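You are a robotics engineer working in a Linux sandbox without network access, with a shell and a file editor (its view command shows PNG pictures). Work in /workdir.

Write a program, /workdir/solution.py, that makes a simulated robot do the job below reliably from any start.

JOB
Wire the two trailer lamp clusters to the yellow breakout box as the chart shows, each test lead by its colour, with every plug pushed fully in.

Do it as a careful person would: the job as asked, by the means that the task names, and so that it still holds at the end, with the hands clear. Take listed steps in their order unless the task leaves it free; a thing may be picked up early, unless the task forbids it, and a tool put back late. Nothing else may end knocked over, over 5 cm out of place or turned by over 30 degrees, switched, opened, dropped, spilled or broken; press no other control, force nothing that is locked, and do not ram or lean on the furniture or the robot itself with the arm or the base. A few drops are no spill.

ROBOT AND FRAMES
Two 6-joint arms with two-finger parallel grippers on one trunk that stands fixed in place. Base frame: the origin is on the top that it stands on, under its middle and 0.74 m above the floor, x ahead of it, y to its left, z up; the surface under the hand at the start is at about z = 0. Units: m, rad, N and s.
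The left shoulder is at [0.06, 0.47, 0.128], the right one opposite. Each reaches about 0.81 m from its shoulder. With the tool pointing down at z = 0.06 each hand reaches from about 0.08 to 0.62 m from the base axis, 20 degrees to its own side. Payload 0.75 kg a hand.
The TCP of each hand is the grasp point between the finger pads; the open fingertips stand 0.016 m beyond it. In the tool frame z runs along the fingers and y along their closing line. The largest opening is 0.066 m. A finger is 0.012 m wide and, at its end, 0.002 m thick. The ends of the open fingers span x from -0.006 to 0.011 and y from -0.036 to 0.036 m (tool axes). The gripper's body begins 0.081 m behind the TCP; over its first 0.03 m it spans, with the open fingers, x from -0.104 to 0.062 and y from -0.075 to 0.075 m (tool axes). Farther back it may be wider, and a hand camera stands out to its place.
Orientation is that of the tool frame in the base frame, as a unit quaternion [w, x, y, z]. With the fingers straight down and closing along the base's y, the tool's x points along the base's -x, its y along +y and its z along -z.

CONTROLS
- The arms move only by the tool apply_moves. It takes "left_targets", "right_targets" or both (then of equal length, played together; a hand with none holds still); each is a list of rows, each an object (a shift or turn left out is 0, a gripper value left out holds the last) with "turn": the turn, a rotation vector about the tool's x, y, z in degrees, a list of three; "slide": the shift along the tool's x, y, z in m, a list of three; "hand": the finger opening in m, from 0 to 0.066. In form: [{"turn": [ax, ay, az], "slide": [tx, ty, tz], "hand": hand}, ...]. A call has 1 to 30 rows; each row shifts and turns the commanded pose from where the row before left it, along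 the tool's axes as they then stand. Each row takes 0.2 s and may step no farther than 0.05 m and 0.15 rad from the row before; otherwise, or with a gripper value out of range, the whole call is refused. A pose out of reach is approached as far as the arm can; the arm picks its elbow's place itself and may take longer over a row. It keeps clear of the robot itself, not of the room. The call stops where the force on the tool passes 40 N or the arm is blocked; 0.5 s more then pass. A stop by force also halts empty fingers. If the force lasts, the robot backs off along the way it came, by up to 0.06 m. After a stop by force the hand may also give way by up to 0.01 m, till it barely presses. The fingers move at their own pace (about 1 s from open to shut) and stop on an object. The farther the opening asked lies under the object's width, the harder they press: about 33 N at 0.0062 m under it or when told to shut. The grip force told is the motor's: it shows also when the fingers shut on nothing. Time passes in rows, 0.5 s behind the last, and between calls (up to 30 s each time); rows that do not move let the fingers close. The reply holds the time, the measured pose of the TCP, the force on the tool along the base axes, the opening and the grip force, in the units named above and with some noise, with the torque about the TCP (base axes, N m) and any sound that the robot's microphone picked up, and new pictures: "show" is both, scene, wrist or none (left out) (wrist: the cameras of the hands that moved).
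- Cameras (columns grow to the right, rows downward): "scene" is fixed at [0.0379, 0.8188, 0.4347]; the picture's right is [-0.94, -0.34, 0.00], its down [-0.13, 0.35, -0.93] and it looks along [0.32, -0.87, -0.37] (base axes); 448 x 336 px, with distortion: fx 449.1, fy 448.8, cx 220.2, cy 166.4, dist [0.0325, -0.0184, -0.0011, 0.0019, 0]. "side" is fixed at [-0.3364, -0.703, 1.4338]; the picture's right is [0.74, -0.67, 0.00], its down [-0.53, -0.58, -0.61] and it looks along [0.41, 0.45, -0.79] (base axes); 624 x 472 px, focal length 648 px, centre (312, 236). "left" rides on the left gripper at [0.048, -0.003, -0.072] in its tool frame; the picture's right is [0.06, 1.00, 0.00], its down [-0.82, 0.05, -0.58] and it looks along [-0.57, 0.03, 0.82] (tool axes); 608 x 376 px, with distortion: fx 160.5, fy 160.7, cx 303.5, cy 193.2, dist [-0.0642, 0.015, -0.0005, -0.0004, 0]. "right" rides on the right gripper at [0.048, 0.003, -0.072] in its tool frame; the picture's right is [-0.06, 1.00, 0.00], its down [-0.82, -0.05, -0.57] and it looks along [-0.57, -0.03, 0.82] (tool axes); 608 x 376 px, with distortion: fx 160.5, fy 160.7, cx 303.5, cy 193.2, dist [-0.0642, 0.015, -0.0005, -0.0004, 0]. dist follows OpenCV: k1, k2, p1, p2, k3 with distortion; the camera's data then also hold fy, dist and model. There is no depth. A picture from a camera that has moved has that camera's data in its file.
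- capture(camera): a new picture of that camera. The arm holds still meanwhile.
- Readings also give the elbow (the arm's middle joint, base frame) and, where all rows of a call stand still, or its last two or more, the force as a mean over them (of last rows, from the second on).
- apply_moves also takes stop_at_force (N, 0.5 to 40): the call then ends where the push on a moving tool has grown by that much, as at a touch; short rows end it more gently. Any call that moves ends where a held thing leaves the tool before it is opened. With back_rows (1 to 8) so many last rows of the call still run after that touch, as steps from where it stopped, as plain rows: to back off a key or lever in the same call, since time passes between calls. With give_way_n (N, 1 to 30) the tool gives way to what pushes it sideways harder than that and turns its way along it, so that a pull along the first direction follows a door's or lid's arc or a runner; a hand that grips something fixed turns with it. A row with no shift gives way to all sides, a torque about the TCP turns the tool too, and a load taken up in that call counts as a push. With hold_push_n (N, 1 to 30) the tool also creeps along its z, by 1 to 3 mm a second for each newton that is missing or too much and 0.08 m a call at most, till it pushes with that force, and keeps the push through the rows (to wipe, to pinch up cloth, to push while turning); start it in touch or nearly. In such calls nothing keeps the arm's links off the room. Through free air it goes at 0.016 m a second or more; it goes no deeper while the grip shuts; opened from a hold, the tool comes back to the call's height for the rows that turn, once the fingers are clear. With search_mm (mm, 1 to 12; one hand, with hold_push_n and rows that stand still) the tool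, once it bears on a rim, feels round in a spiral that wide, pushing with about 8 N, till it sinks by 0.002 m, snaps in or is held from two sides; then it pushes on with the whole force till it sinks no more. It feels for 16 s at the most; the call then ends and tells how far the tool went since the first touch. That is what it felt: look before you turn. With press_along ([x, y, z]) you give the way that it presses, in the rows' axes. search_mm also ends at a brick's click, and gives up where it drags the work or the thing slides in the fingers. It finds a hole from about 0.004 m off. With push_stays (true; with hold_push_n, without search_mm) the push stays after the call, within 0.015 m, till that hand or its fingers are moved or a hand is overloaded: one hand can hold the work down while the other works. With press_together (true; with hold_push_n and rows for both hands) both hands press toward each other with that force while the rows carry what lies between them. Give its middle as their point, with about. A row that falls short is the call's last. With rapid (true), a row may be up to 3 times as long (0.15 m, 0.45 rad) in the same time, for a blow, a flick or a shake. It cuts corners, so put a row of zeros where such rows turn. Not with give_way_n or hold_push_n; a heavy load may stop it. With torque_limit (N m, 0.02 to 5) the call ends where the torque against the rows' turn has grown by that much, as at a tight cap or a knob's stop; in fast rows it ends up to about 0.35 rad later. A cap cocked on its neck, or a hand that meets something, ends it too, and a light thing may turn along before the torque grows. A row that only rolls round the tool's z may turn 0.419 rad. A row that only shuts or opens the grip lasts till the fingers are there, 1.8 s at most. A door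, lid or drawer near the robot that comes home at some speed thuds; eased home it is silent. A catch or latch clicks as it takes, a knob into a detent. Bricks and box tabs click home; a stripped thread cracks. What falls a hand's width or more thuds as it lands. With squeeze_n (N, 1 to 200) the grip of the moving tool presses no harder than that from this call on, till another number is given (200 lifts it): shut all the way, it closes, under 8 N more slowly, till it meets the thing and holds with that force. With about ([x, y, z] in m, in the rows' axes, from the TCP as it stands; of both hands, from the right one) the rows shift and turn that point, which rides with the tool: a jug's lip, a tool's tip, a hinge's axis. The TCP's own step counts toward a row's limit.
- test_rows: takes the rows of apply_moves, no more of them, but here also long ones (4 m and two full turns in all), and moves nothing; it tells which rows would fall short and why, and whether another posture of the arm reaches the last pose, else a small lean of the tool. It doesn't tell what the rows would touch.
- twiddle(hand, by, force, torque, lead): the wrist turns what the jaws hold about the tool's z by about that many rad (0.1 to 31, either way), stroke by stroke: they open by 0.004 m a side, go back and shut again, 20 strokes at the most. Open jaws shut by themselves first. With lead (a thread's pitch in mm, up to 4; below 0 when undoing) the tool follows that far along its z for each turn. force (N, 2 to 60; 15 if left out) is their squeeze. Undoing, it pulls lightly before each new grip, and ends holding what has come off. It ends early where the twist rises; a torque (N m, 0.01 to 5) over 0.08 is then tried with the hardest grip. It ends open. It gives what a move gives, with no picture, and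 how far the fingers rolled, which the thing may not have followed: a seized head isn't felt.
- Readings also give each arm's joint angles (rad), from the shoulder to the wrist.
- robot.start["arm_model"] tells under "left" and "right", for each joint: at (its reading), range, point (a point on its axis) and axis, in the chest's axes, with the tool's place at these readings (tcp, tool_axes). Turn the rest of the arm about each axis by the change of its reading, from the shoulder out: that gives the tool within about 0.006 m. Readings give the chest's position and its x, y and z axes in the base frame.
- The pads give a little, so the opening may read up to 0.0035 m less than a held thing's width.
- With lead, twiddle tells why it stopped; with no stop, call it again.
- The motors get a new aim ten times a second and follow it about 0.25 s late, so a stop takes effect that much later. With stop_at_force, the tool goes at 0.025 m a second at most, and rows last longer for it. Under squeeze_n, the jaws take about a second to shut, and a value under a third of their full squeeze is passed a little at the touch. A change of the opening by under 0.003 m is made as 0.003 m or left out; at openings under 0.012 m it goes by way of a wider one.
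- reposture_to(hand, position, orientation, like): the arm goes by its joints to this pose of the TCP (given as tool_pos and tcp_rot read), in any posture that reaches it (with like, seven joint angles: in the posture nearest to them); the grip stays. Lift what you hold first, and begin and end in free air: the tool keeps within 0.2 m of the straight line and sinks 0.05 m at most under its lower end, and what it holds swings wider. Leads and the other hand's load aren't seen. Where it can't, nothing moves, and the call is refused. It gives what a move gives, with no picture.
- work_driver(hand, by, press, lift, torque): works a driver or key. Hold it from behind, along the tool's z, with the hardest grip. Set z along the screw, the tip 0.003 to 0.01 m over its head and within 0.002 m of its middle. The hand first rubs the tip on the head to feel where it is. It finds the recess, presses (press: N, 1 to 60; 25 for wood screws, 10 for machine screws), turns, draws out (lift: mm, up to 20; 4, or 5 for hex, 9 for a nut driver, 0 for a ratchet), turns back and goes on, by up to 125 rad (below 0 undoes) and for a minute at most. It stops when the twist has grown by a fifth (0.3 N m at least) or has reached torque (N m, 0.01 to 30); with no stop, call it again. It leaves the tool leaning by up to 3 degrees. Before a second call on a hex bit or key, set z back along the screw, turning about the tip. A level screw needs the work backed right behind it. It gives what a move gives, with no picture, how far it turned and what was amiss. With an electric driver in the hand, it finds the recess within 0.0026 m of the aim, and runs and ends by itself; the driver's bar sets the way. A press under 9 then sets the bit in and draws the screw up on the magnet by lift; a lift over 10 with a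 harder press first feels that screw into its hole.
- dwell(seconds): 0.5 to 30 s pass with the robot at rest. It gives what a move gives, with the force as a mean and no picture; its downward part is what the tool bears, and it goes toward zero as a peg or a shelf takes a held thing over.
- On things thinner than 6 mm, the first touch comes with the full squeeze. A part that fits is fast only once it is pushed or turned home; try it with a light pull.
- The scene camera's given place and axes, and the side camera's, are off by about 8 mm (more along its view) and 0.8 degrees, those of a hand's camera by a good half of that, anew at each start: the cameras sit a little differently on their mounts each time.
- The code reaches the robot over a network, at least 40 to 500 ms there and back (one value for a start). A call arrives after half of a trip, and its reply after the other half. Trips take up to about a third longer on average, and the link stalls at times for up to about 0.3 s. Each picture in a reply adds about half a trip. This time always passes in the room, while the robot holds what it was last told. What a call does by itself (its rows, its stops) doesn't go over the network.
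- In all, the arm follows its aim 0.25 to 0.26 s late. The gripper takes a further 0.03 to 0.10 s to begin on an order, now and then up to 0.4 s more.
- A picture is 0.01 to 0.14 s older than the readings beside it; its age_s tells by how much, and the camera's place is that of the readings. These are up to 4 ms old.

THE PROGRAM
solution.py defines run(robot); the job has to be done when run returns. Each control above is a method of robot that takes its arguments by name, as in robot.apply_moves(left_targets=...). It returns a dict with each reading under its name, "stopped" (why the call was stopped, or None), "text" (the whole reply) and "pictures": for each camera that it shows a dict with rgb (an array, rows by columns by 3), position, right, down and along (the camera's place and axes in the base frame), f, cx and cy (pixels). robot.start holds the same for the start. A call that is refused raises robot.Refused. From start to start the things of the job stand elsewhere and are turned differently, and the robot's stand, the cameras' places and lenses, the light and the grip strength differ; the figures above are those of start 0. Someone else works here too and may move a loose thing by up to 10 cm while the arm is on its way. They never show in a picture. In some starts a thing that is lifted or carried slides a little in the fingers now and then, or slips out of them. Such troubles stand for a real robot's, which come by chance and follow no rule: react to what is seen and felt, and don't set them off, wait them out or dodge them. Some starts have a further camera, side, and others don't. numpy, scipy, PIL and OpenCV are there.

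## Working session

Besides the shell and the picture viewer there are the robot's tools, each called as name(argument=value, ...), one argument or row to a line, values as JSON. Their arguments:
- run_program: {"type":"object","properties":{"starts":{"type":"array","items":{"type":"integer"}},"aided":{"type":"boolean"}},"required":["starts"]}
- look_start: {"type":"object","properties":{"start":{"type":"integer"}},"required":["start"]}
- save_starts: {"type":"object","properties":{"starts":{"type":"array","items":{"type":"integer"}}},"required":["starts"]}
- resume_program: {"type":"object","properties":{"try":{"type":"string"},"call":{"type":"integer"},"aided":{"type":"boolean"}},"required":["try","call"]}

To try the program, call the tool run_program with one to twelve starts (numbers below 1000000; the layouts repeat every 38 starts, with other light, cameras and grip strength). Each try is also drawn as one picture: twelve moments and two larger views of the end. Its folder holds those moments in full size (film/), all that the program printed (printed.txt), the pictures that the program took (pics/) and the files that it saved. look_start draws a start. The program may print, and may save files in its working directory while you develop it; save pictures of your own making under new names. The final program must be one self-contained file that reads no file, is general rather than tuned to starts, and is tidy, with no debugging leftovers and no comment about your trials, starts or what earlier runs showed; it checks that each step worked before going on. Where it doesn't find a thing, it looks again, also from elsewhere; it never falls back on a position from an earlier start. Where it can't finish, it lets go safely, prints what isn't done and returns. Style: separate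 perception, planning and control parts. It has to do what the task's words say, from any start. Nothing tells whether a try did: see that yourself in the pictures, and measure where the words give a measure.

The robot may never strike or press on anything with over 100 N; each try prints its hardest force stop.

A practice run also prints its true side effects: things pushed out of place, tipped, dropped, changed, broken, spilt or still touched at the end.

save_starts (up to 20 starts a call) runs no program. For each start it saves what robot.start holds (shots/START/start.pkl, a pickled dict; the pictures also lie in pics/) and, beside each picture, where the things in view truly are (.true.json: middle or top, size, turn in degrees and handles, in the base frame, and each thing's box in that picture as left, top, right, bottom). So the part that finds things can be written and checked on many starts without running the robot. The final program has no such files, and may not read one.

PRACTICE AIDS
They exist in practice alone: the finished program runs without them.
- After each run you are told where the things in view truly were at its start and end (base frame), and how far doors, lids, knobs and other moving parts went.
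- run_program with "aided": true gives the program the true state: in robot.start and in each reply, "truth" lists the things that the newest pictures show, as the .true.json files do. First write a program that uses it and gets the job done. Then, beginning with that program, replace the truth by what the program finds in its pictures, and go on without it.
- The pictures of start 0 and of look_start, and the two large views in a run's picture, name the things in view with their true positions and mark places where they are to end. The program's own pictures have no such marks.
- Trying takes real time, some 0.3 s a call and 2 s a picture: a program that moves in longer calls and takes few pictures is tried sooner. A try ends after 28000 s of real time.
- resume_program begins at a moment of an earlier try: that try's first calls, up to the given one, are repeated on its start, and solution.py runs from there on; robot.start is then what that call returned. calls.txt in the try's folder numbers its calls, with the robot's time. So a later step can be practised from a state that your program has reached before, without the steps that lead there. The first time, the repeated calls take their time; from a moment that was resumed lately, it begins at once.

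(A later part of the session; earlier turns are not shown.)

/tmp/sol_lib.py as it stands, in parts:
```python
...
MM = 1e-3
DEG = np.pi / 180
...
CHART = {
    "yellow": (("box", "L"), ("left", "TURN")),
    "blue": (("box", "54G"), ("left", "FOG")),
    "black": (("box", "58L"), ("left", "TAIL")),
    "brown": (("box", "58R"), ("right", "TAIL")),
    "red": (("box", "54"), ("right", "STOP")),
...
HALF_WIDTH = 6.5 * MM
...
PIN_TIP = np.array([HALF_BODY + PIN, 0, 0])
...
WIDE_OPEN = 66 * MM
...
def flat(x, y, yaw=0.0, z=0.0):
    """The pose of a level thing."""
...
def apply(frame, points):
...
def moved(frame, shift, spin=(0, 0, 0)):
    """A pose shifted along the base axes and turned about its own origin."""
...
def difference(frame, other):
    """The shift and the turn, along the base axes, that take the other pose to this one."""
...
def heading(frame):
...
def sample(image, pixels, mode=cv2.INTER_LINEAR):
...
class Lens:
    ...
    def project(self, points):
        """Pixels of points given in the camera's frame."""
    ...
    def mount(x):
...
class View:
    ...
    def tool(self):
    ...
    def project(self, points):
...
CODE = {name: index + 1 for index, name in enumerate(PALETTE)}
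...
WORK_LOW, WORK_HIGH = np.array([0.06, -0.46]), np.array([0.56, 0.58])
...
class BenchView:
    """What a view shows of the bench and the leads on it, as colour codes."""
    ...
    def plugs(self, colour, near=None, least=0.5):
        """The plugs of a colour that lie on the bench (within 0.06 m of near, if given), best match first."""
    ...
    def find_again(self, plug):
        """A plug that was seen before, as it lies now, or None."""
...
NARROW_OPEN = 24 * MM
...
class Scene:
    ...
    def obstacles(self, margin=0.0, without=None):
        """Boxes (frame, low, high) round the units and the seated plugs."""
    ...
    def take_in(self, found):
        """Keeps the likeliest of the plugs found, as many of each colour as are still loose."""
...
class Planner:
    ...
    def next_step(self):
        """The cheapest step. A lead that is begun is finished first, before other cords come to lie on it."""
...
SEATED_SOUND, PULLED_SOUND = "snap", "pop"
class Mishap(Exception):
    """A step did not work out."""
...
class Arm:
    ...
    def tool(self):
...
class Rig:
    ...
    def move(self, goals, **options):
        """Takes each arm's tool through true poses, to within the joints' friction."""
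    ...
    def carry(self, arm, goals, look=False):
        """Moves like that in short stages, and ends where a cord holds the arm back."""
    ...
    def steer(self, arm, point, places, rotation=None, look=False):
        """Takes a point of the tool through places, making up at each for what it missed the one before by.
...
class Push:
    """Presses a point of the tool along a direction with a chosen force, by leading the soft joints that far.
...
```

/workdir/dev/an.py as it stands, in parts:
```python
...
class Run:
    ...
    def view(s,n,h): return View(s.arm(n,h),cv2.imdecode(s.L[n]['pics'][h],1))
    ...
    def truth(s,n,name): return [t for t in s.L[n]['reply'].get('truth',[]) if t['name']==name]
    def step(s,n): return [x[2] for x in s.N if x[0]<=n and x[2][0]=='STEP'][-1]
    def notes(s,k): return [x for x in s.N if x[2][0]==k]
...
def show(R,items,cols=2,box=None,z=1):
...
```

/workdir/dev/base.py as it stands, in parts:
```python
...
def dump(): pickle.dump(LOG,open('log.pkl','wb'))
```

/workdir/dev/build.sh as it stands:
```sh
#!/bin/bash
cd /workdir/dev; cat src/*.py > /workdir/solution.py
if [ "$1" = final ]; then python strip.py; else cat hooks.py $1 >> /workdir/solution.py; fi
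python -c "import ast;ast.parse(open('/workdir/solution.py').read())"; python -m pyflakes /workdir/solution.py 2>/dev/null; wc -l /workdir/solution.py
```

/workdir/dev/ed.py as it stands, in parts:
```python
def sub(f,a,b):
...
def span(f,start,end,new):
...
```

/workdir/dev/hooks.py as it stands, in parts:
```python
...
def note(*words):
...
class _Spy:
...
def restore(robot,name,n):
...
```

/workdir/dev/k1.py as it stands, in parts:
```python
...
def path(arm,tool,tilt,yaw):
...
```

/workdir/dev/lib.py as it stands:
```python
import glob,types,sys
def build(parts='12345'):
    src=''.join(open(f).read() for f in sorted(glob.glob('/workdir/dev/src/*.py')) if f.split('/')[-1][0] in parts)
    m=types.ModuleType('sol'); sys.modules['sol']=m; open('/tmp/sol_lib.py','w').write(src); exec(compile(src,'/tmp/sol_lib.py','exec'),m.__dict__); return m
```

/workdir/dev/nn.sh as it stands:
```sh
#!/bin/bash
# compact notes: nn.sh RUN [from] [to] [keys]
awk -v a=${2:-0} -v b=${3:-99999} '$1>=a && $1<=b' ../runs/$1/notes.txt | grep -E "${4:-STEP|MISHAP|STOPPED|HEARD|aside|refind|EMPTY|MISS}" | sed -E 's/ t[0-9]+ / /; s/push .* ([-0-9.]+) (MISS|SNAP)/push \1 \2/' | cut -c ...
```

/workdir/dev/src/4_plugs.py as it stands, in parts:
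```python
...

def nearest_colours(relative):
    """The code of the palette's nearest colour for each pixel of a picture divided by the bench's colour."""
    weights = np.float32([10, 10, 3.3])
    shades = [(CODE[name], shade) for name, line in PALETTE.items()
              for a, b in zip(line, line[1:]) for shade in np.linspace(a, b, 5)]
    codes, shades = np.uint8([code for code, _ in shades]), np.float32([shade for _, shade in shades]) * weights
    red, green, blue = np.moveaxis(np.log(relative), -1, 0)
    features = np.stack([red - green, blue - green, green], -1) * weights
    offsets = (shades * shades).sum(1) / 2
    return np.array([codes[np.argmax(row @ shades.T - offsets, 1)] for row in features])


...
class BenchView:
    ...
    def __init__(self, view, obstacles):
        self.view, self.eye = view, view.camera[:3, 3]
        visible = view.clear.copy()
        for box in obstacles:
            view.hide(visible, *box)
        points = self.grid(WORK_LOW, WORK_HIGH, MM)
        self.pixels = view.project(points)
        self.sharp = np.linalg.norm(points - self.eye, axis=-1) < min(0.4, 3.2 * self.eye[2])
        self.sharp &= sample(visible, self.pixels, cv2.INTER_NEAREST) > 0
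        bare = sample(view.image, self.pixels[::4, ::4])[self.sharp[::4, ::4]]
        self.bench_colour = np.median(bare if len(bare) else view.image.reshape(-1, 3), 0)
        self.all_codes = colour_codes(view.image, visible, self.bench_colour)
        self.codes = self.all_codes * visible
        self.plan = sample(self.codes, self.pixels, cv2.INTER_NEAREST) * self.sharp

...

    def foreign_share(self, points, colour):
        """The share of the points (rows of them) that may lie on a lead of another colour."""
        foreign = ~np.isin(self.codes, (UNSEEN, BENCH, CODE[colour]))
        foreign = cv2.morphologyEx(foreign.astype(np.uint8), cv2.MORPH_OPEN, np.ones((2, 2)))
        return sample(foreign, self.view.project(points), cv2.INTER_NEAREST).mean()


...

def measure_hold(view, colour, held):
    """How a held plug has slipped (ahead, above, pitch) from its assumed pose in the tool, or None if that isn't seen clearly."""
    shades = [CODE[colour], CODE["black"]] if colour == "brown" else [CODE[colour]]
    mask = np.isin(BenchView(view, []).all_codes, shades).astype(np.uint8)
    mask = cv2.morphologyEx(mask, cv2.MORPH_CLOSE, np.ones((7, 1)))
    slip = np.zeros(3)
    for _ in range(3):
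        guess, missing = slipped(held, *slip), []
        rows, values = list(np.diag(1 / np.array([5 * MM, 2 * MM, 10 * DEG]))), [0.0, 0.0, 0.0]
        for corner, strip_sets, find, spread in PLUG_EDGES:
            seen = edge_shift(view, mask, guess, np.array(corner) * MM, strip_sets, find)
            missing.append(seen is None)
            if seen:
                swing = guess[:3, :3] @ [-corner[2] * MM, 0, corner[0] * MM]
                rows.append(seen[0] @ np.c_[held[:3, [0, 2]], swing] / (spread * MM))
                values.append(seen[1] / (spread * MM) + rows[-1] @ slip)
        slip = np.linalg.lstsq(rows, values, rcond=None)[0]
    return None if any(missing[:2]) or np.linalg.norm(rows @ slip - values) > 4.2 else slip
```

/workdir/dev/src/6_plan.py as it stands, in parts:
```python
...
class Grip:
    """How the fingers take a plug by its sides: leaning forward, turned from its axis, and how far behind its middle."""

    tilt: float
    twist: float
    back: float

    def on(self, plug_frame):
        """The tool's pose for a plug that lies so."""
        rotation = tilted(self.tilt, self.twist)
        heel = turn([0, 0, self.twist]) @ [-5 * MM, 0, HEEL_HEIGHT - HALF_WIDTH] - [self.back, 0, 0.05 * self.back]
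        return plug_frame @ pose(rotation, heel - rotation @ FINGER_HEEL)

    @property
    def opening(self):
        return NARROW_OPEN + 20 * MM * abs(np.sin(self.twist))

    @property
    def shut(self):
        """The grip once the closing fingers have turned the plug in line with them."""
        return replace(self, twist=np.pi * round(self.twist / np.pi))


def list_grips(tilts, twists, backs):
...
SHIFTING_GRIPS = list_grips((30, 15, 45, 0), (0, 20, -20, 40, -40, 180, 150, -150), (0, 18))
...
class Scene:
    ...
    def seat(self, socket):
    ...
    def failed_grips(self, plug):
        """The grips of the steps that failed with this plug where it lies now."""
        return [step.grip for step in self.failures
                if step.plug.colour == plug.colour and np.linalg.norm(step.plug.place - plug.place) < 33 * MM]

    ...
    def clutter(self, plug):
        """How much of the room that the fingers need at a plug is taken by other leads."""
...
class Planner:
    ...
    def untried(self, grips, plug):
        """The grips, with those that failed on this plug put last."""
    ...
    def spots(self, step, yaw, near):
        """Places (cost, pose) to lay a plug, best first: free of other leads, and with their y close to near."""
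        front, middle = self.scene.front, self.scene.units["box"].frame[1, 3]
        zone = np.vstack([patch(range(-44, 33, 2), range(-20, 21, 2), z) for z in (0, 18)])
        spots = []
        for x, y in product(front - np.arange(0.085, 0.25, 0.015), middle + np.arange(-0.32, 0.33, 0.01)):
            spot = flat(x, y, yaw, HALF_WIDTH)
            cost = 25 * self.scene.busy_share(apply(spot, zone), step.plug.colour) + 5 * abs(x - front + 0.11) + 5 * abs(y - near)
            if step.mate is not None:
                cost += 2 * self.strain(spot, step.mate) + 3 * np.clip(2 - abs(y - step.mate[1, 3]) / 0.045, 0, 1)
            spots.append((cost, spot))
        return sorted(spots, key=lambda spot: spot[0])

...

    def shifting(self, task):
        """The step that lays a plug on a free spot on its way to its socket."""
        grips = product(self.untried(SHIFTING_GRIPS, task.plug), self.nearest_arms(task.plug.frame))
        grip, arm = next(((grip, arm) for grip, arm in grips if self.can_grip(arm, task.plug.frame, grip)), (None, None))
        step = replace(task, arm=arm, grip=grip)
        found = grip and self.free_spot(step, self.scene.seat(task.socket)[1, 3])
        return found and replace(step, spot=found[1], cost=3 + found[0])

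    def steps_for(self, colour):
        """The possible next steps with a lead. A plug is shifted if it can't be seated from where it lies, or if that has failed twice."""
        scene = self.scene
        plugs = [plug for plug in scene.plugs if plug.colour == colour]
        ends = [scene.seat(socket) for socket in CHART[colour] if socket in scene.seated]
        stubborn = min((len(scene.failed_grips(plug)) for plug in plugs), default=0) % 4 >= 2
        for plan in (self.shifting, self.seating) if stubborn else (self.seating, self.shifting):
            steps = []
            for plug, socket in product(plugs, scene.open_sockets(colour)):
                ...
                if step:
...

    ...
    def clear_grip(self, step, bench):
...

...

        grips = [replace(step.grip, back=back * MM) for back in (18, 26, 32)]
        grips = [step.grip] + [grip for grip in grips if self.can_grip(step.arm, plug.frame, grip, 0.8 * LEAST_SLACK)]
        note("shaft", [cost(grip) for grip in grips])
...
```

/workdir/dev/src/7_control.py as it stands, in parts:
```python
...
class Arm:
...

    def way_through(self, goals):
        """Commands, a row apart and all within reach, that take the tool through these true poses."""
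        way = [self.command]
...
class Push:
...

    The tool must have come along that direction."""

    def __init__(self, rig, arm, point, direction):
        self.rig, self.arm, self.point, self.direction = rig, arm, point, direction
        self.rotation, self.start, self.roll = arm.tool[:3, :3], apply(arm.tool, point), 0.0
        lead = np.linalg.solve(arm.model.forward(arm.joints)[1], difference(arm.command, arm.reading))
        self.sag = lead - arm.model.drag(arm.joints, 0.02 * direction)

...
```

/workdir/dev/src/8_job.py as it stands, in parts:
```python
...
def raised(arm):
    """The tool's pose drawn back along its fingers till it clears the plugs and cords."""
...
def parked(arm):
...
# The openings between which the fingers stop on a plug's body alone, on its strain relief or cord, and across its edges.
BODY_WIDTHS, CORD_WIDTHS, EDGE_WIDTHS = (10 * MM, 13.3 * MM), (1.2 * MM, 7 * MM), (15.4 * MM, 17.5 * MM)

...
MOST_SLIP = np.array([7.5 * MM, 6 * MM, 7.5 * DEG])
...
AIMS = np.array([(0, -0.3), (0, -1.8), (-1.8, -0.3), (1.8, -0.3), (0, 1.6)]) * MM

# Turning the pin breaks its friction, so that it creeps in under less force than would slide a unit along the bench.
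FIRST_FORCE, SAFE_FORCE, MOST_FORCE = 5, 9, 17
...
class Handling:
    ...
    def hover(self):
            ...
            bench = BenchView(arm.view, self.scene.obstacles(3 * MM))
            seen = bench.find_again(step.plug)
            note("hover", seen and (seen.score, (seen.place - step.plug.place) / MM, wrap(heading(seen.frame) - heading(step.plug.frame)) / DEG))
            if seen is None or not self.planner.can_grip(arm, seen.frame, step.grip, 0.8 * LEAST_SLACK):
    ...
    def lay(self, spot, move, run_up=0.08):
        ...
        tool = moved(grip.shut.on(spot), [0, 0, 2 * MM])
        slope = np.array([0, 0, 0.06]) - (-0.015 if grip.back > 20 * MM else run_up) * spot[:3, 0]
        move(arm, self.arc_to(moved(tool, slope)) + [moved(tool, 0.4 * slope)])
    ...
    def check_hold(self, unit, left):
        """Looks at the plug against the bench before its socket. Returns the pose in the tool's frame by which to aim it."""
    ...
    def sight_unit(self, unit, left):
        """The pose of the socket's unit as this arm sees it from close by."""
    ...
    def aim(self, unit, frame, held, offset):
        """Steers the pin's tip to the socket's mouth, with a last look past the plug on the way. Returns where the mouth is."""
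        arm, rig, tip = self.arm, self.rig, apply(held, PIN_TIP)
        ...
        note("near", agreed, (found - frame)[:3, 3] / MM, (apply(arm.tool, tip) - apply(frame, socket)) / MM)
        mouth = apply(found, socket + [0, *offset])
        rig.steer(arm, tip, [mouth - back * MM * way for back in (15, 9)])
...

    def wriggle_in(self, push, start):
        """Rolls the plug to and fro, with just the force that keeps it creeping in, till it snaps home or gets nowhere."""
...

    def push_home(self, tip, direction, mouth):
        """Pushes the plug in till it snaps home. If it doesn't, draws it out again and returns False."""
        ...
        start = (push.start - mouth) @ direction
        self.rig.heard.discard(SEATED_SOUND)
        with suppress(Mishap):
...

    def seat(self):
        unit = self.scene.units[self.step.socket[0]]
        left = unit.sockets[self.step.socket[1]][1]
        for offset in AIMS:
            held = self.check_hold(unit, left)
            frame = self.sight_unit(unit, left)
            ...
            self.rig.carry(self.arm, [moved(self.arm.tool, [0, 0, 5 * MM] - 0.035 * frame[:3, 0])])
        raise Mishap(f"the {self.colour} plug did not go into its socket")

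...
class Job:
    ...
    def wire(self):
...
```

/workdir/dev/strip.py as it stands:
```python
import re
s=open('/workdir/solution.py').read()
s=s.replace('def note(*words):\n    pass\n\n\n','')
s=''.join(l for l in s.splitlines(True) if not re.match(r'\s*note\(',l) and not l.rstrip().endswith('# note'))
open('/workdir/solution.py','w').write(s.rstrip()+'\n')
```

View /workdir/view/a.png

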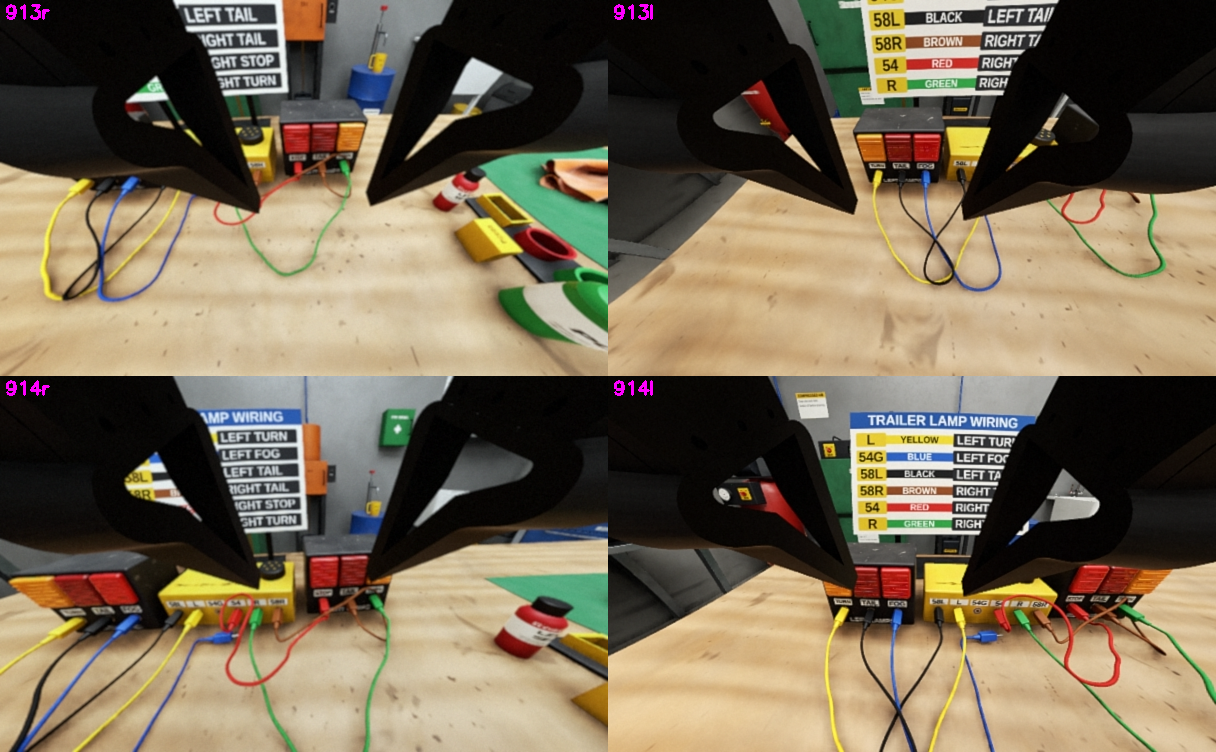

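```bash
cd /workdir/dev; mkdir -p old040; cp src/*.py old040/; cat > e.py <<'E'
from ed import *
# --- early contact at the socket
sub('7_control','''    def way_through(self, goals):
        """Commands, a row''','''    def lead(self, point):
        """By how much the command is ahead of the reading, at a point of the tool."""
        return apply(self.command, point) - apply(self.reading, point)

    def way_through(self, goals):
        """Commands, a row''')
sub('7_control','''    The tool must have come along that direction."""

    def __init__(self, rig, arm, point, direction):''','''    The tool must have come along that direction; pressed is how far its command has gone on since it touched."""

    def __init__(self, rig, arm, point, direction, pressed):''')
sub('7_control','''difference(arm.command, arm.reading))
        self.sag''','''difference(moved(arm.command, -pressed * direction), arm.reading))
        self.sag''')
span('8_job','        mouth = apply(found, socket + [0, *offset])','    def wriggle_in(','''        return apply(found, socket + [0, *offset])

    def enter(self, tip, mouth, way):
        """Steers the pin's tip into the socket's mouth, or till it meets something sooner. Returns the push from there on."""
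        arm, rig = self.arm, self.rig
        rig.steer(arm, tip, [mouth - back * MM * way for back in (15, 9)])
        touch = arm.lead(tip) @ way + TOUCH_LEAD
        for back in (5, 4, 3.3, 2.6):
            rig.steer(arm, tip, [mouth - back * MM * way])
            error = apply(arm.tool, tip) - mouth
            if arm.lead(tip) @ way > touch or np.linalg.norm(np.cross(error, way)) < 0.7 * MM:
                break
        note("aim", back, error / MM, (arm.lead(tip) @ way - touch) / MM)
        if arm.lead(tip) @ way < touch:
            rig.steer(arm, tip, [mouth + MM * way])
        return Push(rig, arm, tip, way, max(arm.lead(tip) @ way - touch, 0))

''')
sub('8_job','''"""Steers the pin's tip to the socket's mouth, with a last look past the plug on the way. Returns where the mouth is."""''','''"""Lines the pin up with the socket and takes a last look past the plug. Returns the point to steer its tip to."""''')
span('8_job','    def push_home(','        self.rig.heard.discard(SEATED_SOUND)','''    def push_home(self, push, start):
        """Pushes the plug in from a depth till it snaps home. If it doesn't, draws it out again and returns False."""
''')
span('8_job','        for offset in AIMS:\n            held = self.check_hold','        raise Mishap(f"the {self.colour} plug did not go','''        offsets, longer = list(AIMS), 0.0
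        for _ in AIMS:
            held = along_sight(self.arm, self.check_hold(unit, left), longer)
            frame = self.sight_unit(unit, left)
            mouth, way = self.aim(unit, frame, held, offsets[0]), frame[:3, 0]
            push = self.enter(apply(held, PIN_TIP), mouth, way)
            depth = (push.start - mouth) @ way
            note("depth", depth / MM, longer / MM)
            if self.push_home(push, max(depth, -MM)):
                return
            if depth < -TOUCH_LEAD:
                longer = min(longer - depth, MOST_SLIP[0])
            else:
                offsets.pop(0)
            self.rig.carry(self.arm, [moved(self.arm.tool, [0, 0, 5 * MM] - 0.035 * way)])
''')
sub('8_job','''    def seat(self):
''','''    def seat(self):
        """A pin that meets the unit sooner than it should is farther from the camera than it looked; other misses shift the aim."""
''')
sub('8_job','''# Turning the pin breaks''','''# The command gains so much on the reading only where the pin has met something.
TOUCH_LEAD = 2.5 * MM

# Turning the pin breaks''')
sub('4_plugs','''def measure_hold(view''','''def along_sight(arm, held, ahead):
    """A held plug's pose, moved so far ahead along the camera's line of sight."""
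    ray = (held[:3, 3] - arm.mount[:3, 3]) * [1, 0, 1]
    return moved(held, ahead * ray / (ray @ held[:3, 0]))


def measure_hold(view''')
# --- memory
sub('4_plugs','''        self.pixels = view.project(points)
        self.sharp = np.linalg.norm(points - self.eye, axis=-1) < min(0.4, 3.2 * self.eye[2])
        self.sharp &= sample(visible, self.pixels, cv2.INTER_NEAREST) > 0
        bare = sample(view.image, self.pixels[::4, ::4])[self.sharp[::4, ::4]]
''','''        pixels = view.project(points)
        sharp = np.linalg.norm(points - self.eye, axis=-1) < min(0.4, 3.2 * self.eye[2])
        sharp &= sample(visible, pixels, cv2.INTER_NEAREST) > 0
        bare = sample(view.image, pixels[::4, ::4])[sharp[::4, ::4]]
''')
sub('4_plugs','sample(self.codes, self.pixels, cv2.INTER_NEAREST) * self.sharp','sample(self.codes, pixels, cv2.INTER_NEAREST) * sharp')
# --- spots near a shoulder
sub('6_plan','''+ 5 * abs(y - near)
''','''+ 5 * abs(y - near)
            cost += 40 * max(0.0, 0.31 - np.linalg.norm(self.scene.shoulders - [x, y], axis=1).min())
''')
sub('6_plan','best first: free of other leads, and with their y close to near."""','best first: free of other leads, not under a shoulder, and with their y close to near."""')
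# --- towing
sub('4_plugs','''    def foreign_share(''','''    def cord_stretches(self, plug):
        """Level poses on straight stretches of a plug's cord, within TOW_RANGE of it and heading for it."""
        points = WORK_LOW + np.argwhere(self.plan.T == CODE[plug.colour]) * MM
        stretches = []
        for point in points[::12]:
            around = points[np.linalg.norm(points - point, axis=1) < 12 * MM]
            middle = around.mean(0)
            if TOW_RANGE[0] < np.linalg.norm(plug.place - middle) < TOW_RANGE[1] and len(around) > 30:
                spreads, axes = np.linalg.eigh(np.cov(around.T))
                along = axes[:, 1] * np.sign(axes[:, 1] @ (plug.place - middle))
                if spreads[0] < (2.5 * MM) ** 2 and spreads[1] > (5.5 * MM) ** 2:
                    stretches.append(flat(*middle, np.arctan2(along[1], along[0]), HALF_WIDTH))
        return stretches

    def foreign_share(''')
sub('4_plugs','''

def nearest_colours(''','''
# How far from a plug its cord may be taken to tow it.
TOW_RANGE = (0.04, 0.13)


def nearest_colours(''')
sub('6_plan','''    def shifting(self, task):
        """The step that lays a plug on a free spot on its way to its socket."""
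        grips = product(self.untried(SHIFTING_GRIPS, task.plug)''','''    def shifting(self, task, grips=SHIFTING_GRIPS):
        """The step that lays a plug on a free spot on its way to its socket."""
        grips = product(self.untried(grips, task.plug)''')
sub('6_plan','''    def steps_for(self, colour):''','''    def towing(self, task):
        """The step that shifts a plug by its cord. It is planned for a stand-in that lies in line with the cord."""
        scene, plug, options = self.scene, task.plug, []
        for bench in scene.benches:
            for stretch in bench.cord_stretches(plug):
                back = np.ceil(np.linalg.norm(stretch[:2, 3] - plug.place) / 0.01) * 0.01
                tried = sum(np.isclose(grip.back, back) for grip in scene.failed_grips(plug))
                slant = np.linalg.norm(stretch[:2, 3] - bench.eye[:2]) / bench.eye[2]
                cost = back + 0.3 * scene.clutter(replace(plug, frame=stretch)) + 0.03 * tried + 0.03 * slant
                options.append((cost, replace(plug, frame=stretch @ flat(back, 0)), back))
        steps = (self.shifting(replace(task, plug=stand_in), list_grips((30, 15), (0, 30, -30, 180), [back / MM]))
                 for _, stand_in, back in sorted(options, key=lambda option: option[0])[:40])
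        return next(filter(None, steps), None)

    def steps_for(self, colour):''')
E
python e.py; grep -n "stubborn" -A12 src/6_plan.py | head -30; cat ed.py; cat hooks.py | head -60
```

```text
343:        stubborn = min((len(scene.failed_grips(plug)) for plug in plugs), default=0) % 4 >= 2
344:        for plan in (self.shifting, self.seating) if stubborn else (self.seating, self.shifting):
345-            steps = []
346-            for plug, socket in product(plugs, scene.open_sockets(colour)):
347-                mates = [] if scene.may_be_buried(colour) else ends + [other.frame for other in plugs if other is not plug]
348-                step = plan(Step(plug, socket, next(iter(mates), None)))
349-                if step:
350-                    step.cost += 20 * scene.clutter(plug) + 2 * len(scene.failed_grips(plug))
351-                    steps.append(step)
352-            if steps:
353-                break
354-        return steps
355-
356-    def next_step(self):
def sub(f,a,b):
    f='/workdir/dev/src/'+f+'.py'; s=open(f).read(); assert s.count(a)==1,(f,s.count(a),a); open(f,'w').write(s.replace(a,b))
def span(f,start,end,new):
    f='/workdir/dev/src/'+f+'.py'; s=open(f).read(); assert s.count(start)==1,(f,start,s.count(start)); i=s.index(start); j=s.index(end,i+1) if end else len(s); open(f,'w').write(s[:i]+new+s[j:])


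# ---- dev hooks
import pickle as _pk, time as _time
_LOG=[]; _NOTES=[]; _N=[0]; _JOB=[None]; _T=[0]
def _fmt(w):
    if isinstance(w,(float,np.floating)): return '%.3g'%w
    if isinstance(w,(np.ndarray,list,tuple)): return '('+','.join(_fmt(x) for x in w)+')'
    return str(w)
def note(*words):
    _NOTES.append((_N[0],_T[0],[str(w) if isinstance(w,Exception) else w for w in words])); open('notes.txt','a').write('%d t%.0f '%(_N[0],_T[0])+' '.join(_fmt(w) for w in words)+'\n')
    if words[0] in('landed',) and _SHOTS: _JOB[0].rig.robot.capture(camera='scene')
_SHOTS=True
class _Spy:
    def __init__(s,r): s._r=r; s.start=r.start; s.Refused=r.Refused; _LOG.append(dict(name='start',reply=r.start))
    def __getattr__(s,name):
        def call(**kw):
            r=getattr(s._r,name)(**kw); _N[0]+=1; _T[0]=r.get('time_s',_T[0])
            e=dict(name=name,n=_N[0],kw={k:v for k,v in kw.items() if not k.endswith('targets')},reply={k:v for k,v in r.items() if k!='pictures'})
            e['pics']={c:cv2.imencode('.png',p['rgb'])[1] for c,p in r.get('pictures',{}).items()}
            j=_JOB[0]
            if j: e['cmd']={a.name:a.command.copy() for a in j.arms}; e['units']={n:u.frame for n,u in j.scene.units.items()}; e['seated']=set(j.scene.seated); e['cal']={a.name:(a.mount,a.model.errors) for a in j.arms}
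            _LOG.append(e)
            if r.get('heard') and 'snap' not in str(r['heard']): note('HEARD',r['heard'])
            if r.get('stopped'): note('STOPPED',r['stopped'])
            return r
        return call
_init=Job.__init__
def _init2(s,robot): _init(s,robot); _JOB[0]=s
Job.__init__=_init2
_run=run
def run(robot):
    t=_time.process_time()
    try: _run(_Spy(robot))
    finally:
        _pk.dump((_LOG,_NOTES),open('log2.pkl','wb'))
        c=lambda k:sum(n[2][0]==k for n in _NOTES)
        print('seated',len(_JOB[0].scene.seated),'steps',c('STEP'),'pushes',c('push'),'mishaps',c('MISHAP'),'calls',_N[0],'t',_T[0],'cpu %.0f'%(_time.process_time()-t))
def restore(robot,name,n):
    L,N=_pk.load(open(f'/workdir/runs/{name}/log2.pkl','rb')); e=[x for x in L if x.get('n')==n][0]; now=robot.start; robot.start=L[0].get('first',L[0]['reply'])
    if not robot.start['pictures']: robot.start=_pk.load(open('/workdir/runs/015_start2/log2.pkl','rb'))[0][0]['reply']
    job=Job(robot); _N[0]=n; _LOG[0]['first']=robot.start
    for a in job.arms: a.update(now); a.mount,a.model.errors=e['cal'][a.name]; a.command=e['cmd'][a.name]
    for k,u in job.scene.units.items(): u.frame=e['units'][k]
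    job.scene.seated=set(e['seated']); return job
def truth(*names): return [(t['name'][:3],np.round(np.array(t['centre'])*1e3).tolist(),t['yaw'],t['tilt']) for t in _LOG[-1]['reply'].get('truth',[]) if t['name'].split()[0] in names and t['name'].endswith('plug') and t['centre'][2]>0.02]
```

```bash
cd /workdir/dev; cat > b34.py <<'E'
from an import *
import glob
tot=0
for name in sorted(os.path.basename(p) for a in sys.argv[1:] for p in glob.glob(f'/workdir/runs/{a}*')):
    try: R=Run(name)
    except Exception: continue
    out=[]
    for n,t,w in R.notes('plugs'):
        seated=R.L[n]['seated']; tot+=1
        for c,so in CHART.items():
            need=sum(s not in seated for s in so); have=[p for p in w[2] if p[0]==c[:3]]
            if need==1 and (not have or have[0][-1]<0.58):
                tr=[(np.round(np.array(x['centre'])*100).astype(int).tolist(),round(x['tilt'])) for x in R.truth(n,c+' plug') if not(x['centre'][2]>0.03 and x['centre'][0]>0.41 and abs(x['tilt']-90)<5)]
                out.append(f"{n}:{c}{[(int(p[1]),int(p[2]),round(p[-1],2)) for p in have]} true{tr}")
    if out: print(name,*out,sep='\n   ')
print(tot)
E
python b34.py 037 038 039 040
```

```text
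040_start52
   2179:brown[(41, 10, 0.58)] true[([28, -7, 2], 14)]
512
```

```bash
cd /workdir/dev; ./nn.sh 040_start52 2090 2300 "STEP|MISHAP|plugs|hover|grip|aside|landed" 170 | head -24; cat > t.py <<'E'
from an import *
R=Run('040_start52')
items=[(n,'right') for n in (2174,2175,2176,2178)]
show(R,items,2)
for n in (2174,2178): print(R.truth(n,'brown plug'))
E
python t.py
```

```text
2090 plugs 5 ((bro,37,24,13,0.847),(bro,36,28,12,0.632))
2090 STEP brown left (box,58R) (0.368,0.238) 13 (30,0,0) (0,24) 2.8 0.092 (0.24,-0.0628)
2091 hover (0.957,(-1,-2.5),-2)
2100 grip 11.9
2119 landed (0.158,-0.0625,0.335)
2165 plugs 5 ((bro,28,-7,60,0.639))
2165 STEP brown right (right,TAIL) (0.282,-0.072) 60 (30,0,0) (-0,-24) -19 0.0512 False
2166 hover (0.606,(10.2,28.1),-154)
2167 MISHAP the brown plug was not where it could be gripped
2171 plugs 4 ((bro,28,-5,-66,0.62))
2171 STEP brown right (right,TAIL) (0.283,-0.0515) -66 (30,20,0) (-0,-24) -15.7 0.0982 False
2172 hover (0.654,(12,-32),170)
2173 MISHAP the brown plug was not where it could be gripped
2179 plugs 6 ((bro,41,10,29,0.576))
2179 STEP brown right (right,TAIL) (0.409,0.0975) 29 (30,0,0) (-0,-24) -17.6 0.121 False
2180 hover None
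2181 MISHAP the brown plug was not where it could be gripped
2186 plugs 5 ((bro,28,-7,60,0.644))
2186 STEP brown right (right,TAIL) (0.283,-0.072) 60 (15,0,0) (to,(0.373,-0.0727)) -11.7 0.0533 False
2187 hover (0.603,(4,22),-156)
2188 hover (0.803,(8.5,-23.5),79)
2189 hover (0.949,(1,3.5),-13)
2190 hover (0.955,(-0.5,-0.5),2)
2199 grip 0
[{'name': 'brown plug', 'centre': [0.281, -0.066, 0.025], 'size': [0.013, 0.013, 0.052], 'yaw': 41.0, 'tilt': 14, 'foot_top_z': [-0.002, 0.053]}, {'name': 'brown plug', 'centre': [0.439, 0.021, 0.037], 'size': [0.013, 0.013, 0.052], 'yaw': -97.0, 'tilt': 89, 'foot_top_z': [0.029, 0.044]}]
[{'name': 'brown plug', 'centre': [0.281, -0.066, 0.025], 'size': [0.013, 0.013, 0.052], 'yaw': 41.0, 'tilt': 14, 'foot_top_z': [-0.002, 0.053]}, {'name': 'brown plug', 'centre': [0.439, 0.021, 0.037], 'size': [0.013, 0.013, 0.052], 'yaw': -97.0, 'tilt': 89, 'foot_top_z': [0.029, 0.044]}]
```

View /workdir/view/a.png

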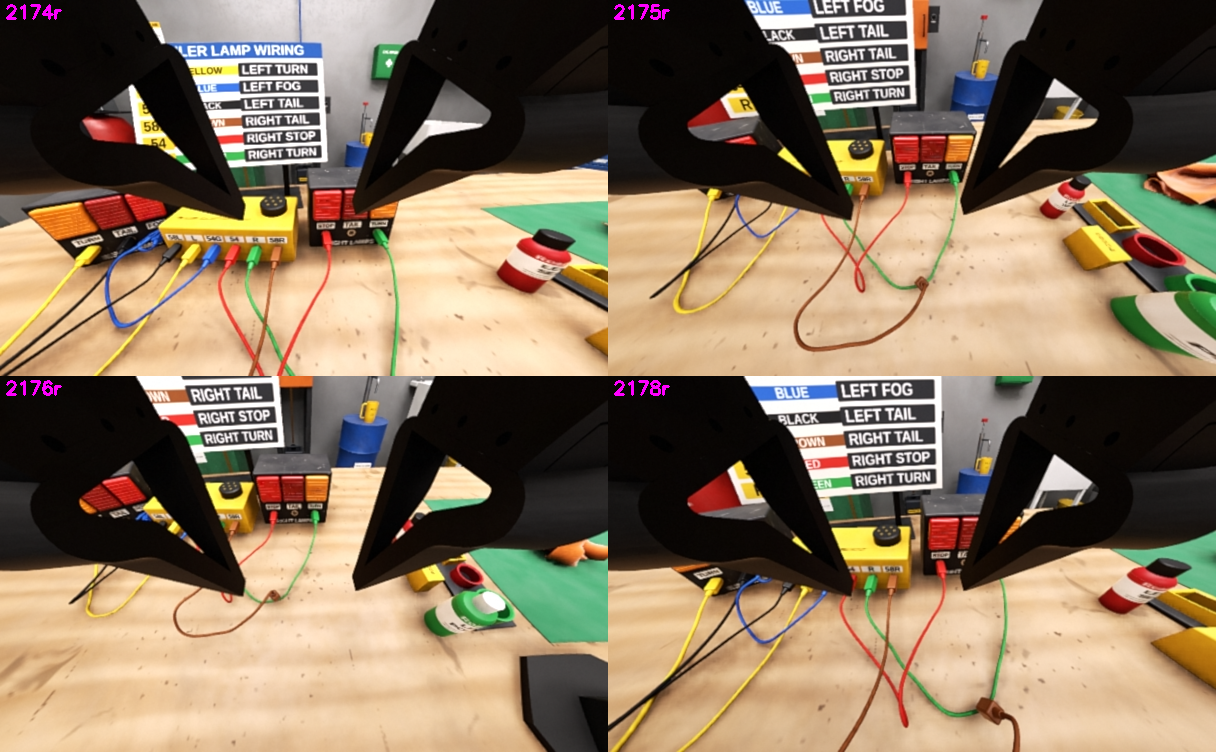

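```bash
cd /workdir/dev; cat > e.py <<'E'
from ed import *
sub('6_plan','''        """The possible next steps with a lead. A plug is shifted if it can't be seated from where it lies, or if that has failed twice."""''',
'''        """The possible next steps with a lead. A plug is seated, else shifted, else towed; the next way is tried after two failures."""''')
sub('6_plan','''        stubborn = min((len(scene.failed_grips(plug)) for plug in plugs), default=0) % 4 >= 2
        for plan in (self.shifting, self.seating) if stubborn else (self.seating, self.shifting):
''','''        plans = [self.seating, self.shifting, self.towing]
        failures = min((len(scene.failed_grips(plug)) for plug in plugs), default=0)
        plans.insert(0, plans.pop(failures % 5 // 2))
        for plan in plans:
''')
sub('6_plan','''        grips = [replace(step.grip, back=back * MM) for back in (18, 26, 32)]
''','''        grips = [replace(step.grip, back=back * MM) for back in (18, 26, 32) if back * MM > step.grip.back]
''')
sub('6_plan','''    @property
    def opening(self):''','''    @property
    def tows(self):
        return self.back > TOW_RANGE[0]

    @property
    def opening(self):''')
sub('6_plan','''- [self.back, 0, 0.05 * self.back]''','''- [self.back, 0, min(0.05 * self.back, 3 * MM)]''')
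sub('6_plan','''        return NARROW_OPEN + 20 * MM * abs(np.sin(self.twist))''','''        return NARROW_OPEN + 20 * MM * abs(np.sin(self.twist)) + 8 * MM * self.tows''')
sub('8_job','''            seen = bench.find_again(step.plug)
''','''            seen = step.plug if step.grip.tows else bench.find_again(step.plug)
''')
sub('8_job','''(-0.015 if grip.back > 20 * MM else run_up)''','''(12 * MM - grip.back if grip.back > 20 * MM else run_up)''')
E
python e.py; ./build.sh; cat > t.py <<'E'
from an import *
import time
R=Run('039_start36')
sc=R.scene(915); arms=[R.arm(915,h) for h in('left','right')]
found=[]
for n in (914,915):
    for h in ('left','right'):
        b=BenchView(R.view(n,h),sc.obstacles(3*MM)); sc.benches.append(b); found+=b.plugs('blue')
sc.take_in(found); print(sc.plugs)
for b in sc.benches: print([(np.round(s[:2,3]*1000).tolist(),round(heading(s)/DEG)) for s in b.cord_stretches(sc.plugs[0])])
t=time.time(); st=Planner(sc,arms).next_step(); print(time.time()-t, st.arm.name, st.grip, st.plug.place*1000, heading(st.plug.frame)/DEG, st.spot[:2,3]*1000, st.cost)
E
python t.py; cat x6.py
```

```text
2003 /workdir/solution.py
[Plug(colour='blue', frame=array([[ 0.1,  1. ,  0. ,  0.4],
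       [-1. ,  0.1,  0. ,  0.1],
       [ 0. ,  0. ,  1. ,  0. ],
       [ 0. ,  0. ,  0. ,  1. ]]), score=0.7179953455924988)]
[([316.0, 102.0], 2), ([320.0, 103.0], 2), ([323.0, 103.0], 2), ([327.0, 103.0], 2), ([330.0, 103.0], 2), ([333.0, 103.0], 1), ([335.0, 103.0], 1), ([340.0, 103.0], -2), ([341.0, 103.0], -2), ([348.0, 103.0], -3), ([353.0, 102.0], -2), ([356.0, 102.0], -1), ([359.0, 102.0], 1), ([362.0, 102.0], 2), ([365.0, 103.0], 4), ([367.0, 103.0], 4), ([371.0, 103.0], 5), ([373.0, 103.0], 5), ([375.0, 103.0], 5), ([381.0, 104.0], 3)]
[([325.0, 100.0], 2), ([327.0, 100.0], 2), ([329.0, 100.0], 2), ([343.0, 100.0], -3), ([348.0, 100.0], -4), ([349.0, 100.0], -4), ([354.0, 100.0], -3), ([355.0, 100.0], -3), ([361.0, 99.0], 1), ([362.0, 99.0], 2), ([366.0, 100.0], 4), ([368.0, 100.0], 4), ([372.0, 100.0], 4), ([376.0, 100.0], 4), ([377.0, 100.0], 4), ([382.0, 101.0], 5), ([386.0, 101.0], 5), ([389.0, 101.0], 7), ([392.0, 102.0], 8), ([397.0, 102.0], 9), ([402.0, 103.0], 9), ([406.0, 104.0], 9), ([410.0, 104.0], 7), ([413.0, 105.0], 6), ([420.0, 105.0], 0)]
[([314.0, 103.0], 1), ([319.0, 103.0], 2), ([323.0, 103.0], 2), ([330.0, 103.0], 2), ([336.0, 103.0], 1), ([340.0, 103.0], -2), ([344.0, 103.0], -2), ([347.0, 103.0], -2), ([355.0, 103.0], 0)]
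[([317.0, 99.0], 2), ([318.0, 100.0], 2), ([322.0, 100.0], 2), ([327.0, 100.0], 2), ([332.0, 100.0], 2), ([340.0, 100.0], -2), ([344.0, 100.0], -4), ([349.0, 99.0], -4), ([351.0, 99.0], -3), ([356.0, 99.0], 0), ([358.0, 99.0], 2), ([363.0, 99.0], 4), ([426.0, 104.0], -19)]
0.596491813659668 left Grip(tilt=0.5235987755982988, twist=0.0, back=np.float64(0.08)) [447.3 105.3] 4.0430549308278945 [340.9  77.7] -16.54553441985379
def run(robot):
    robot=_Spy(robot); job=restore(robot,'035_start3',424); rig=job.rig; l,r=rig.arms
    rig.move({r:[pose(turn([25*DEG,0,0])@tilted(5*DEG),[0.28,-0.27,0.15])]},look=True)
    start=raised(l); first=aloft(l,start[:2,3]); print(start[:3,3],None if first is None else first[:3,3])
    way=l.way_through([start,moved(start,[0,0,0.08])])
    try:
        for c in way:
            rig.drive({l:[c],r:[]},look=True); robot.capture(camera='scene')
            print(_N[0],np.round(l.reading[:3,3]*1e3),np.round(difference(l.command,l.reading)*1e3),l.force,np.round(l.joints,2),l.model.slack(l.reading))
    except Mishap as m: print(m)
    _pk.dump((_LOG,_NOTES),open('log2.pkl','wb'))
```

```bash
cd /workdir/dev; cat > e.py <<'E'
from ed import *
sub('6_plan','''        return [step.grip for step in self.failures
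                if step.plug.colour == plug.colour and np.linalg.norm(step.plug.place - plug.place) < 33 * MM]''',
'''        return [step.grip for step in self.failures if step.plug.colour == plug.colour
                and (step.grip.tows or np.linalg.norm(step.plug.place - plug.place) < 33 * MM)]''')
E
python e.py; cat > x7.py <<'E'
def run(robot):
    robot=_Spy(robot); job=restore(robot,'039_start36',911)
    try:
        job.wire()
        job.rig.move({arm: [raised(arm), parked(arm)] for arm in job.arms}, opening=WIDE_OPEN)
    finally: _pk.dump((_LOG,_NOTES),open('log2.pkl','wb'))
    print(len(job.scene.seated))
E
sed -n '905,925p' ../runs/039_start36/calls.txt | cut -c1-150; cat build.sh; grep -c capture ../runs/039_start36/calls.txt
```

```text
905 1499.3 s apply_moves
906 1501.2 s apply_moves
907 1503.1 s apply_moves
908 1505.1 s apply_moves
909 1506.2 s apply_moves
910 1507.5 s apply_moves
911 1508.8 s apply_moves
912 1511.5 s apply_moves
913 1514.9 s apply_moves
914 1517.7 s apply_moves
915 1521.4 s apply_moves
916 1525.9 s apply_moves
#!/bin/bash
cd /workdir/dev; cat src/*.py > /workdir/solution.py
if [ "$1" = final ]; then python strip.py; else cat hooks.py $1 >> /workdir/solution.py; fi
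python -c "import ast;ast.parse(open('/workdir/solution.py').read())"; python -m pyflakes /workdir/solution.py 2>/dev/null; wc -l /workdir/solution.py
6
```

```bash
cd /workdir/dev; ./build.sh x7.py
```

```text
2010 /workdir/solution.py
```

resume_program(
  try="039_start36",
  call=911,
  aided=true,
)

```text
start 36: the program ran to its end; ended at 1660 s after 107 calls; force stops 0; side effects: none; picture: runs/041_start36/film.png
truly, at the start (base frame, m): yellow test lead middle [0.275, 0.103, 0.003]; yellow plug middle [0.398, 0.109, 0.007], turned -100.0 degrees; yellow plug middle [0.387, 0.06, 0.007], turned -100.0 degrees; blue test lead middle [0.255, -0.113, 0.004]; blue plug middle [0.361, -0.053, 0.007], turned -76.0 degrees; blue plug middle [0.38, -0.116, 0.007], turned -78.0 degrees; black test lead middle [0.192, 0.165, 0.003]; black plug middle [0.309, 0.202, 0.007], turned -84.0 degrees; black plug middle [0.311, 0.148, 0.007], turned -88.0 degrees; brown test lead middle [0.27, 0.221, 0.003]; brown plug middle [0.391, 0.228, 0.007], turned -98.0 degrees; brown plug middle [0.384, 0.178, 0.007], turned -98.0 degrees; red test lead middle [0.294, -0.127, 0.003]; red plug middle [0.405, -0.177, 0.007], turned -126.0 degrees; red plug middle [0.374, -0.217, 0.007], turned -127.0 degrees; green test lead middle [0.263, 0.0, 0.003]
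truly, at the end (base frame, m): yellow test lead middle [0.333, 0.204, 0.015]; yellow plug middle [0.436, 0.301, 0.036], turned -90.0 degrees; yellow plug middle [0.444, 0.107, 0.036], turned -92.0 degrees; blue test lead middle [0.334, 0.12, 0.017]; blue plug middle [0.437, 0.209, 0.036], turned -90.0 degrees; blue plug middle [0.444, 0.073, 0.036], turned -93.0 degrees; black test lead middle [0.337, 0.194, 0.019]; black plug middle [0.445, 0.14, 0.036], turned -92.0 degrees; black plug middle [0.436, 0.255, 0.036], turned -90.0 degrees; brown test lead middle [0.431, -0.147, 0.036]; brown plug middle [0.441, -0.03, 0.036], turned -91.0 degrees; brown plug middle [0.458, -0.152, 0.036], turned 90.0 degrees; red test lead middle [0.387, -0.03, 0.062]; red plug middle [0.443, 0.038, 0.036], turned 89.0 degrees; red plug middle [0.459, -0.106, 0.036], turned 90.0 degrees; green test lead middle [0.346, -0.096, 0.021]
Trying anew: the grip on the blue plug is not clean.
12
```

```bash
cd /workdir/dev; ./nn.sh 041_start36 0 9999 "STEP|MISHAP|plugs|hover|grip|aside|down|depth|aim|push" 170
```

```text
917 plugs 2 ((blu,44,6,-84,0.702))
917 STEP blue left (box,54G) (0.448,0.102) -0.0125 (30,0,0.09) (to,(0.341,0.0777)) -16.5 0.0713 False
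918 hover (0.702,(0,0),0)
925 down 90 (-0.533,0.0468,1.46)
927 grip 1.1
931 MISHAP the grip on the blue plug is not clean
933 plugs 2 ((blu,44,6,-84,0.757))
933 STEP blue left (box,54G) (0.447,0.104) 2.64 (30,0,0.08) (to,(0.341,0.0777)) -14.6 0.0772 False
934 hover (0.757,(0,0),0)
941 down 80 (-0.657,-2.36,1.3)
943 grip 1.6
956 plugs 2 ((blu,34,5,-89,0.852))
956 STEP blue left (box,54G) (0.345,0.0485) -89 (30,0,0) (0,24) -19.9 0.00522 False
957 hover (0.885,(0.5,-2),0)
964 down 0 (-0.734,-0.471,-0.504)
966 grip 11.8
983 aim 2.6 (-2.38,-0.726,-0.0169) -1.7
984 depth 1.22 0
1009 push 14.1 SNAP
```

```bash
cd /workdir/dev; cat ../runs/03[5-9]*/notes.txt ../runs/04*/notes.txt | awk '$3=="grip" && $4<10 {print $4}' | sort -n | uniq -c | tr '\n' ';'; sed -i 's/(1.2 \* MM, 7 \* MM)/(0.8 * MM, 7 * MM)/' src/8_job.py; grep -n "CORD_WIDTHS, " src/8_job.py; ./build.sh
```

```text
     34 0;      1 1.1;      2 1.2;      1 1.4;      1 1.5;      1 1.6;      5 1.7;      2 1.8;      1 1.9;      3 2;      1 2.1;      4 2.2;      2 2.3;      1 2.5;      1 3.8;      1 4.1;      1 4.3;      2 4.6;      1 5.6;180:BODY_WIDTHS, CORD_WIDTHS, EDGE_WIDTHS = (10 * MM, 13.3 * MM), (0.8 * MM, 7 * MM), (15.4 * MM, 17.5 * MM)
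2003 /workdir/solution.py
```

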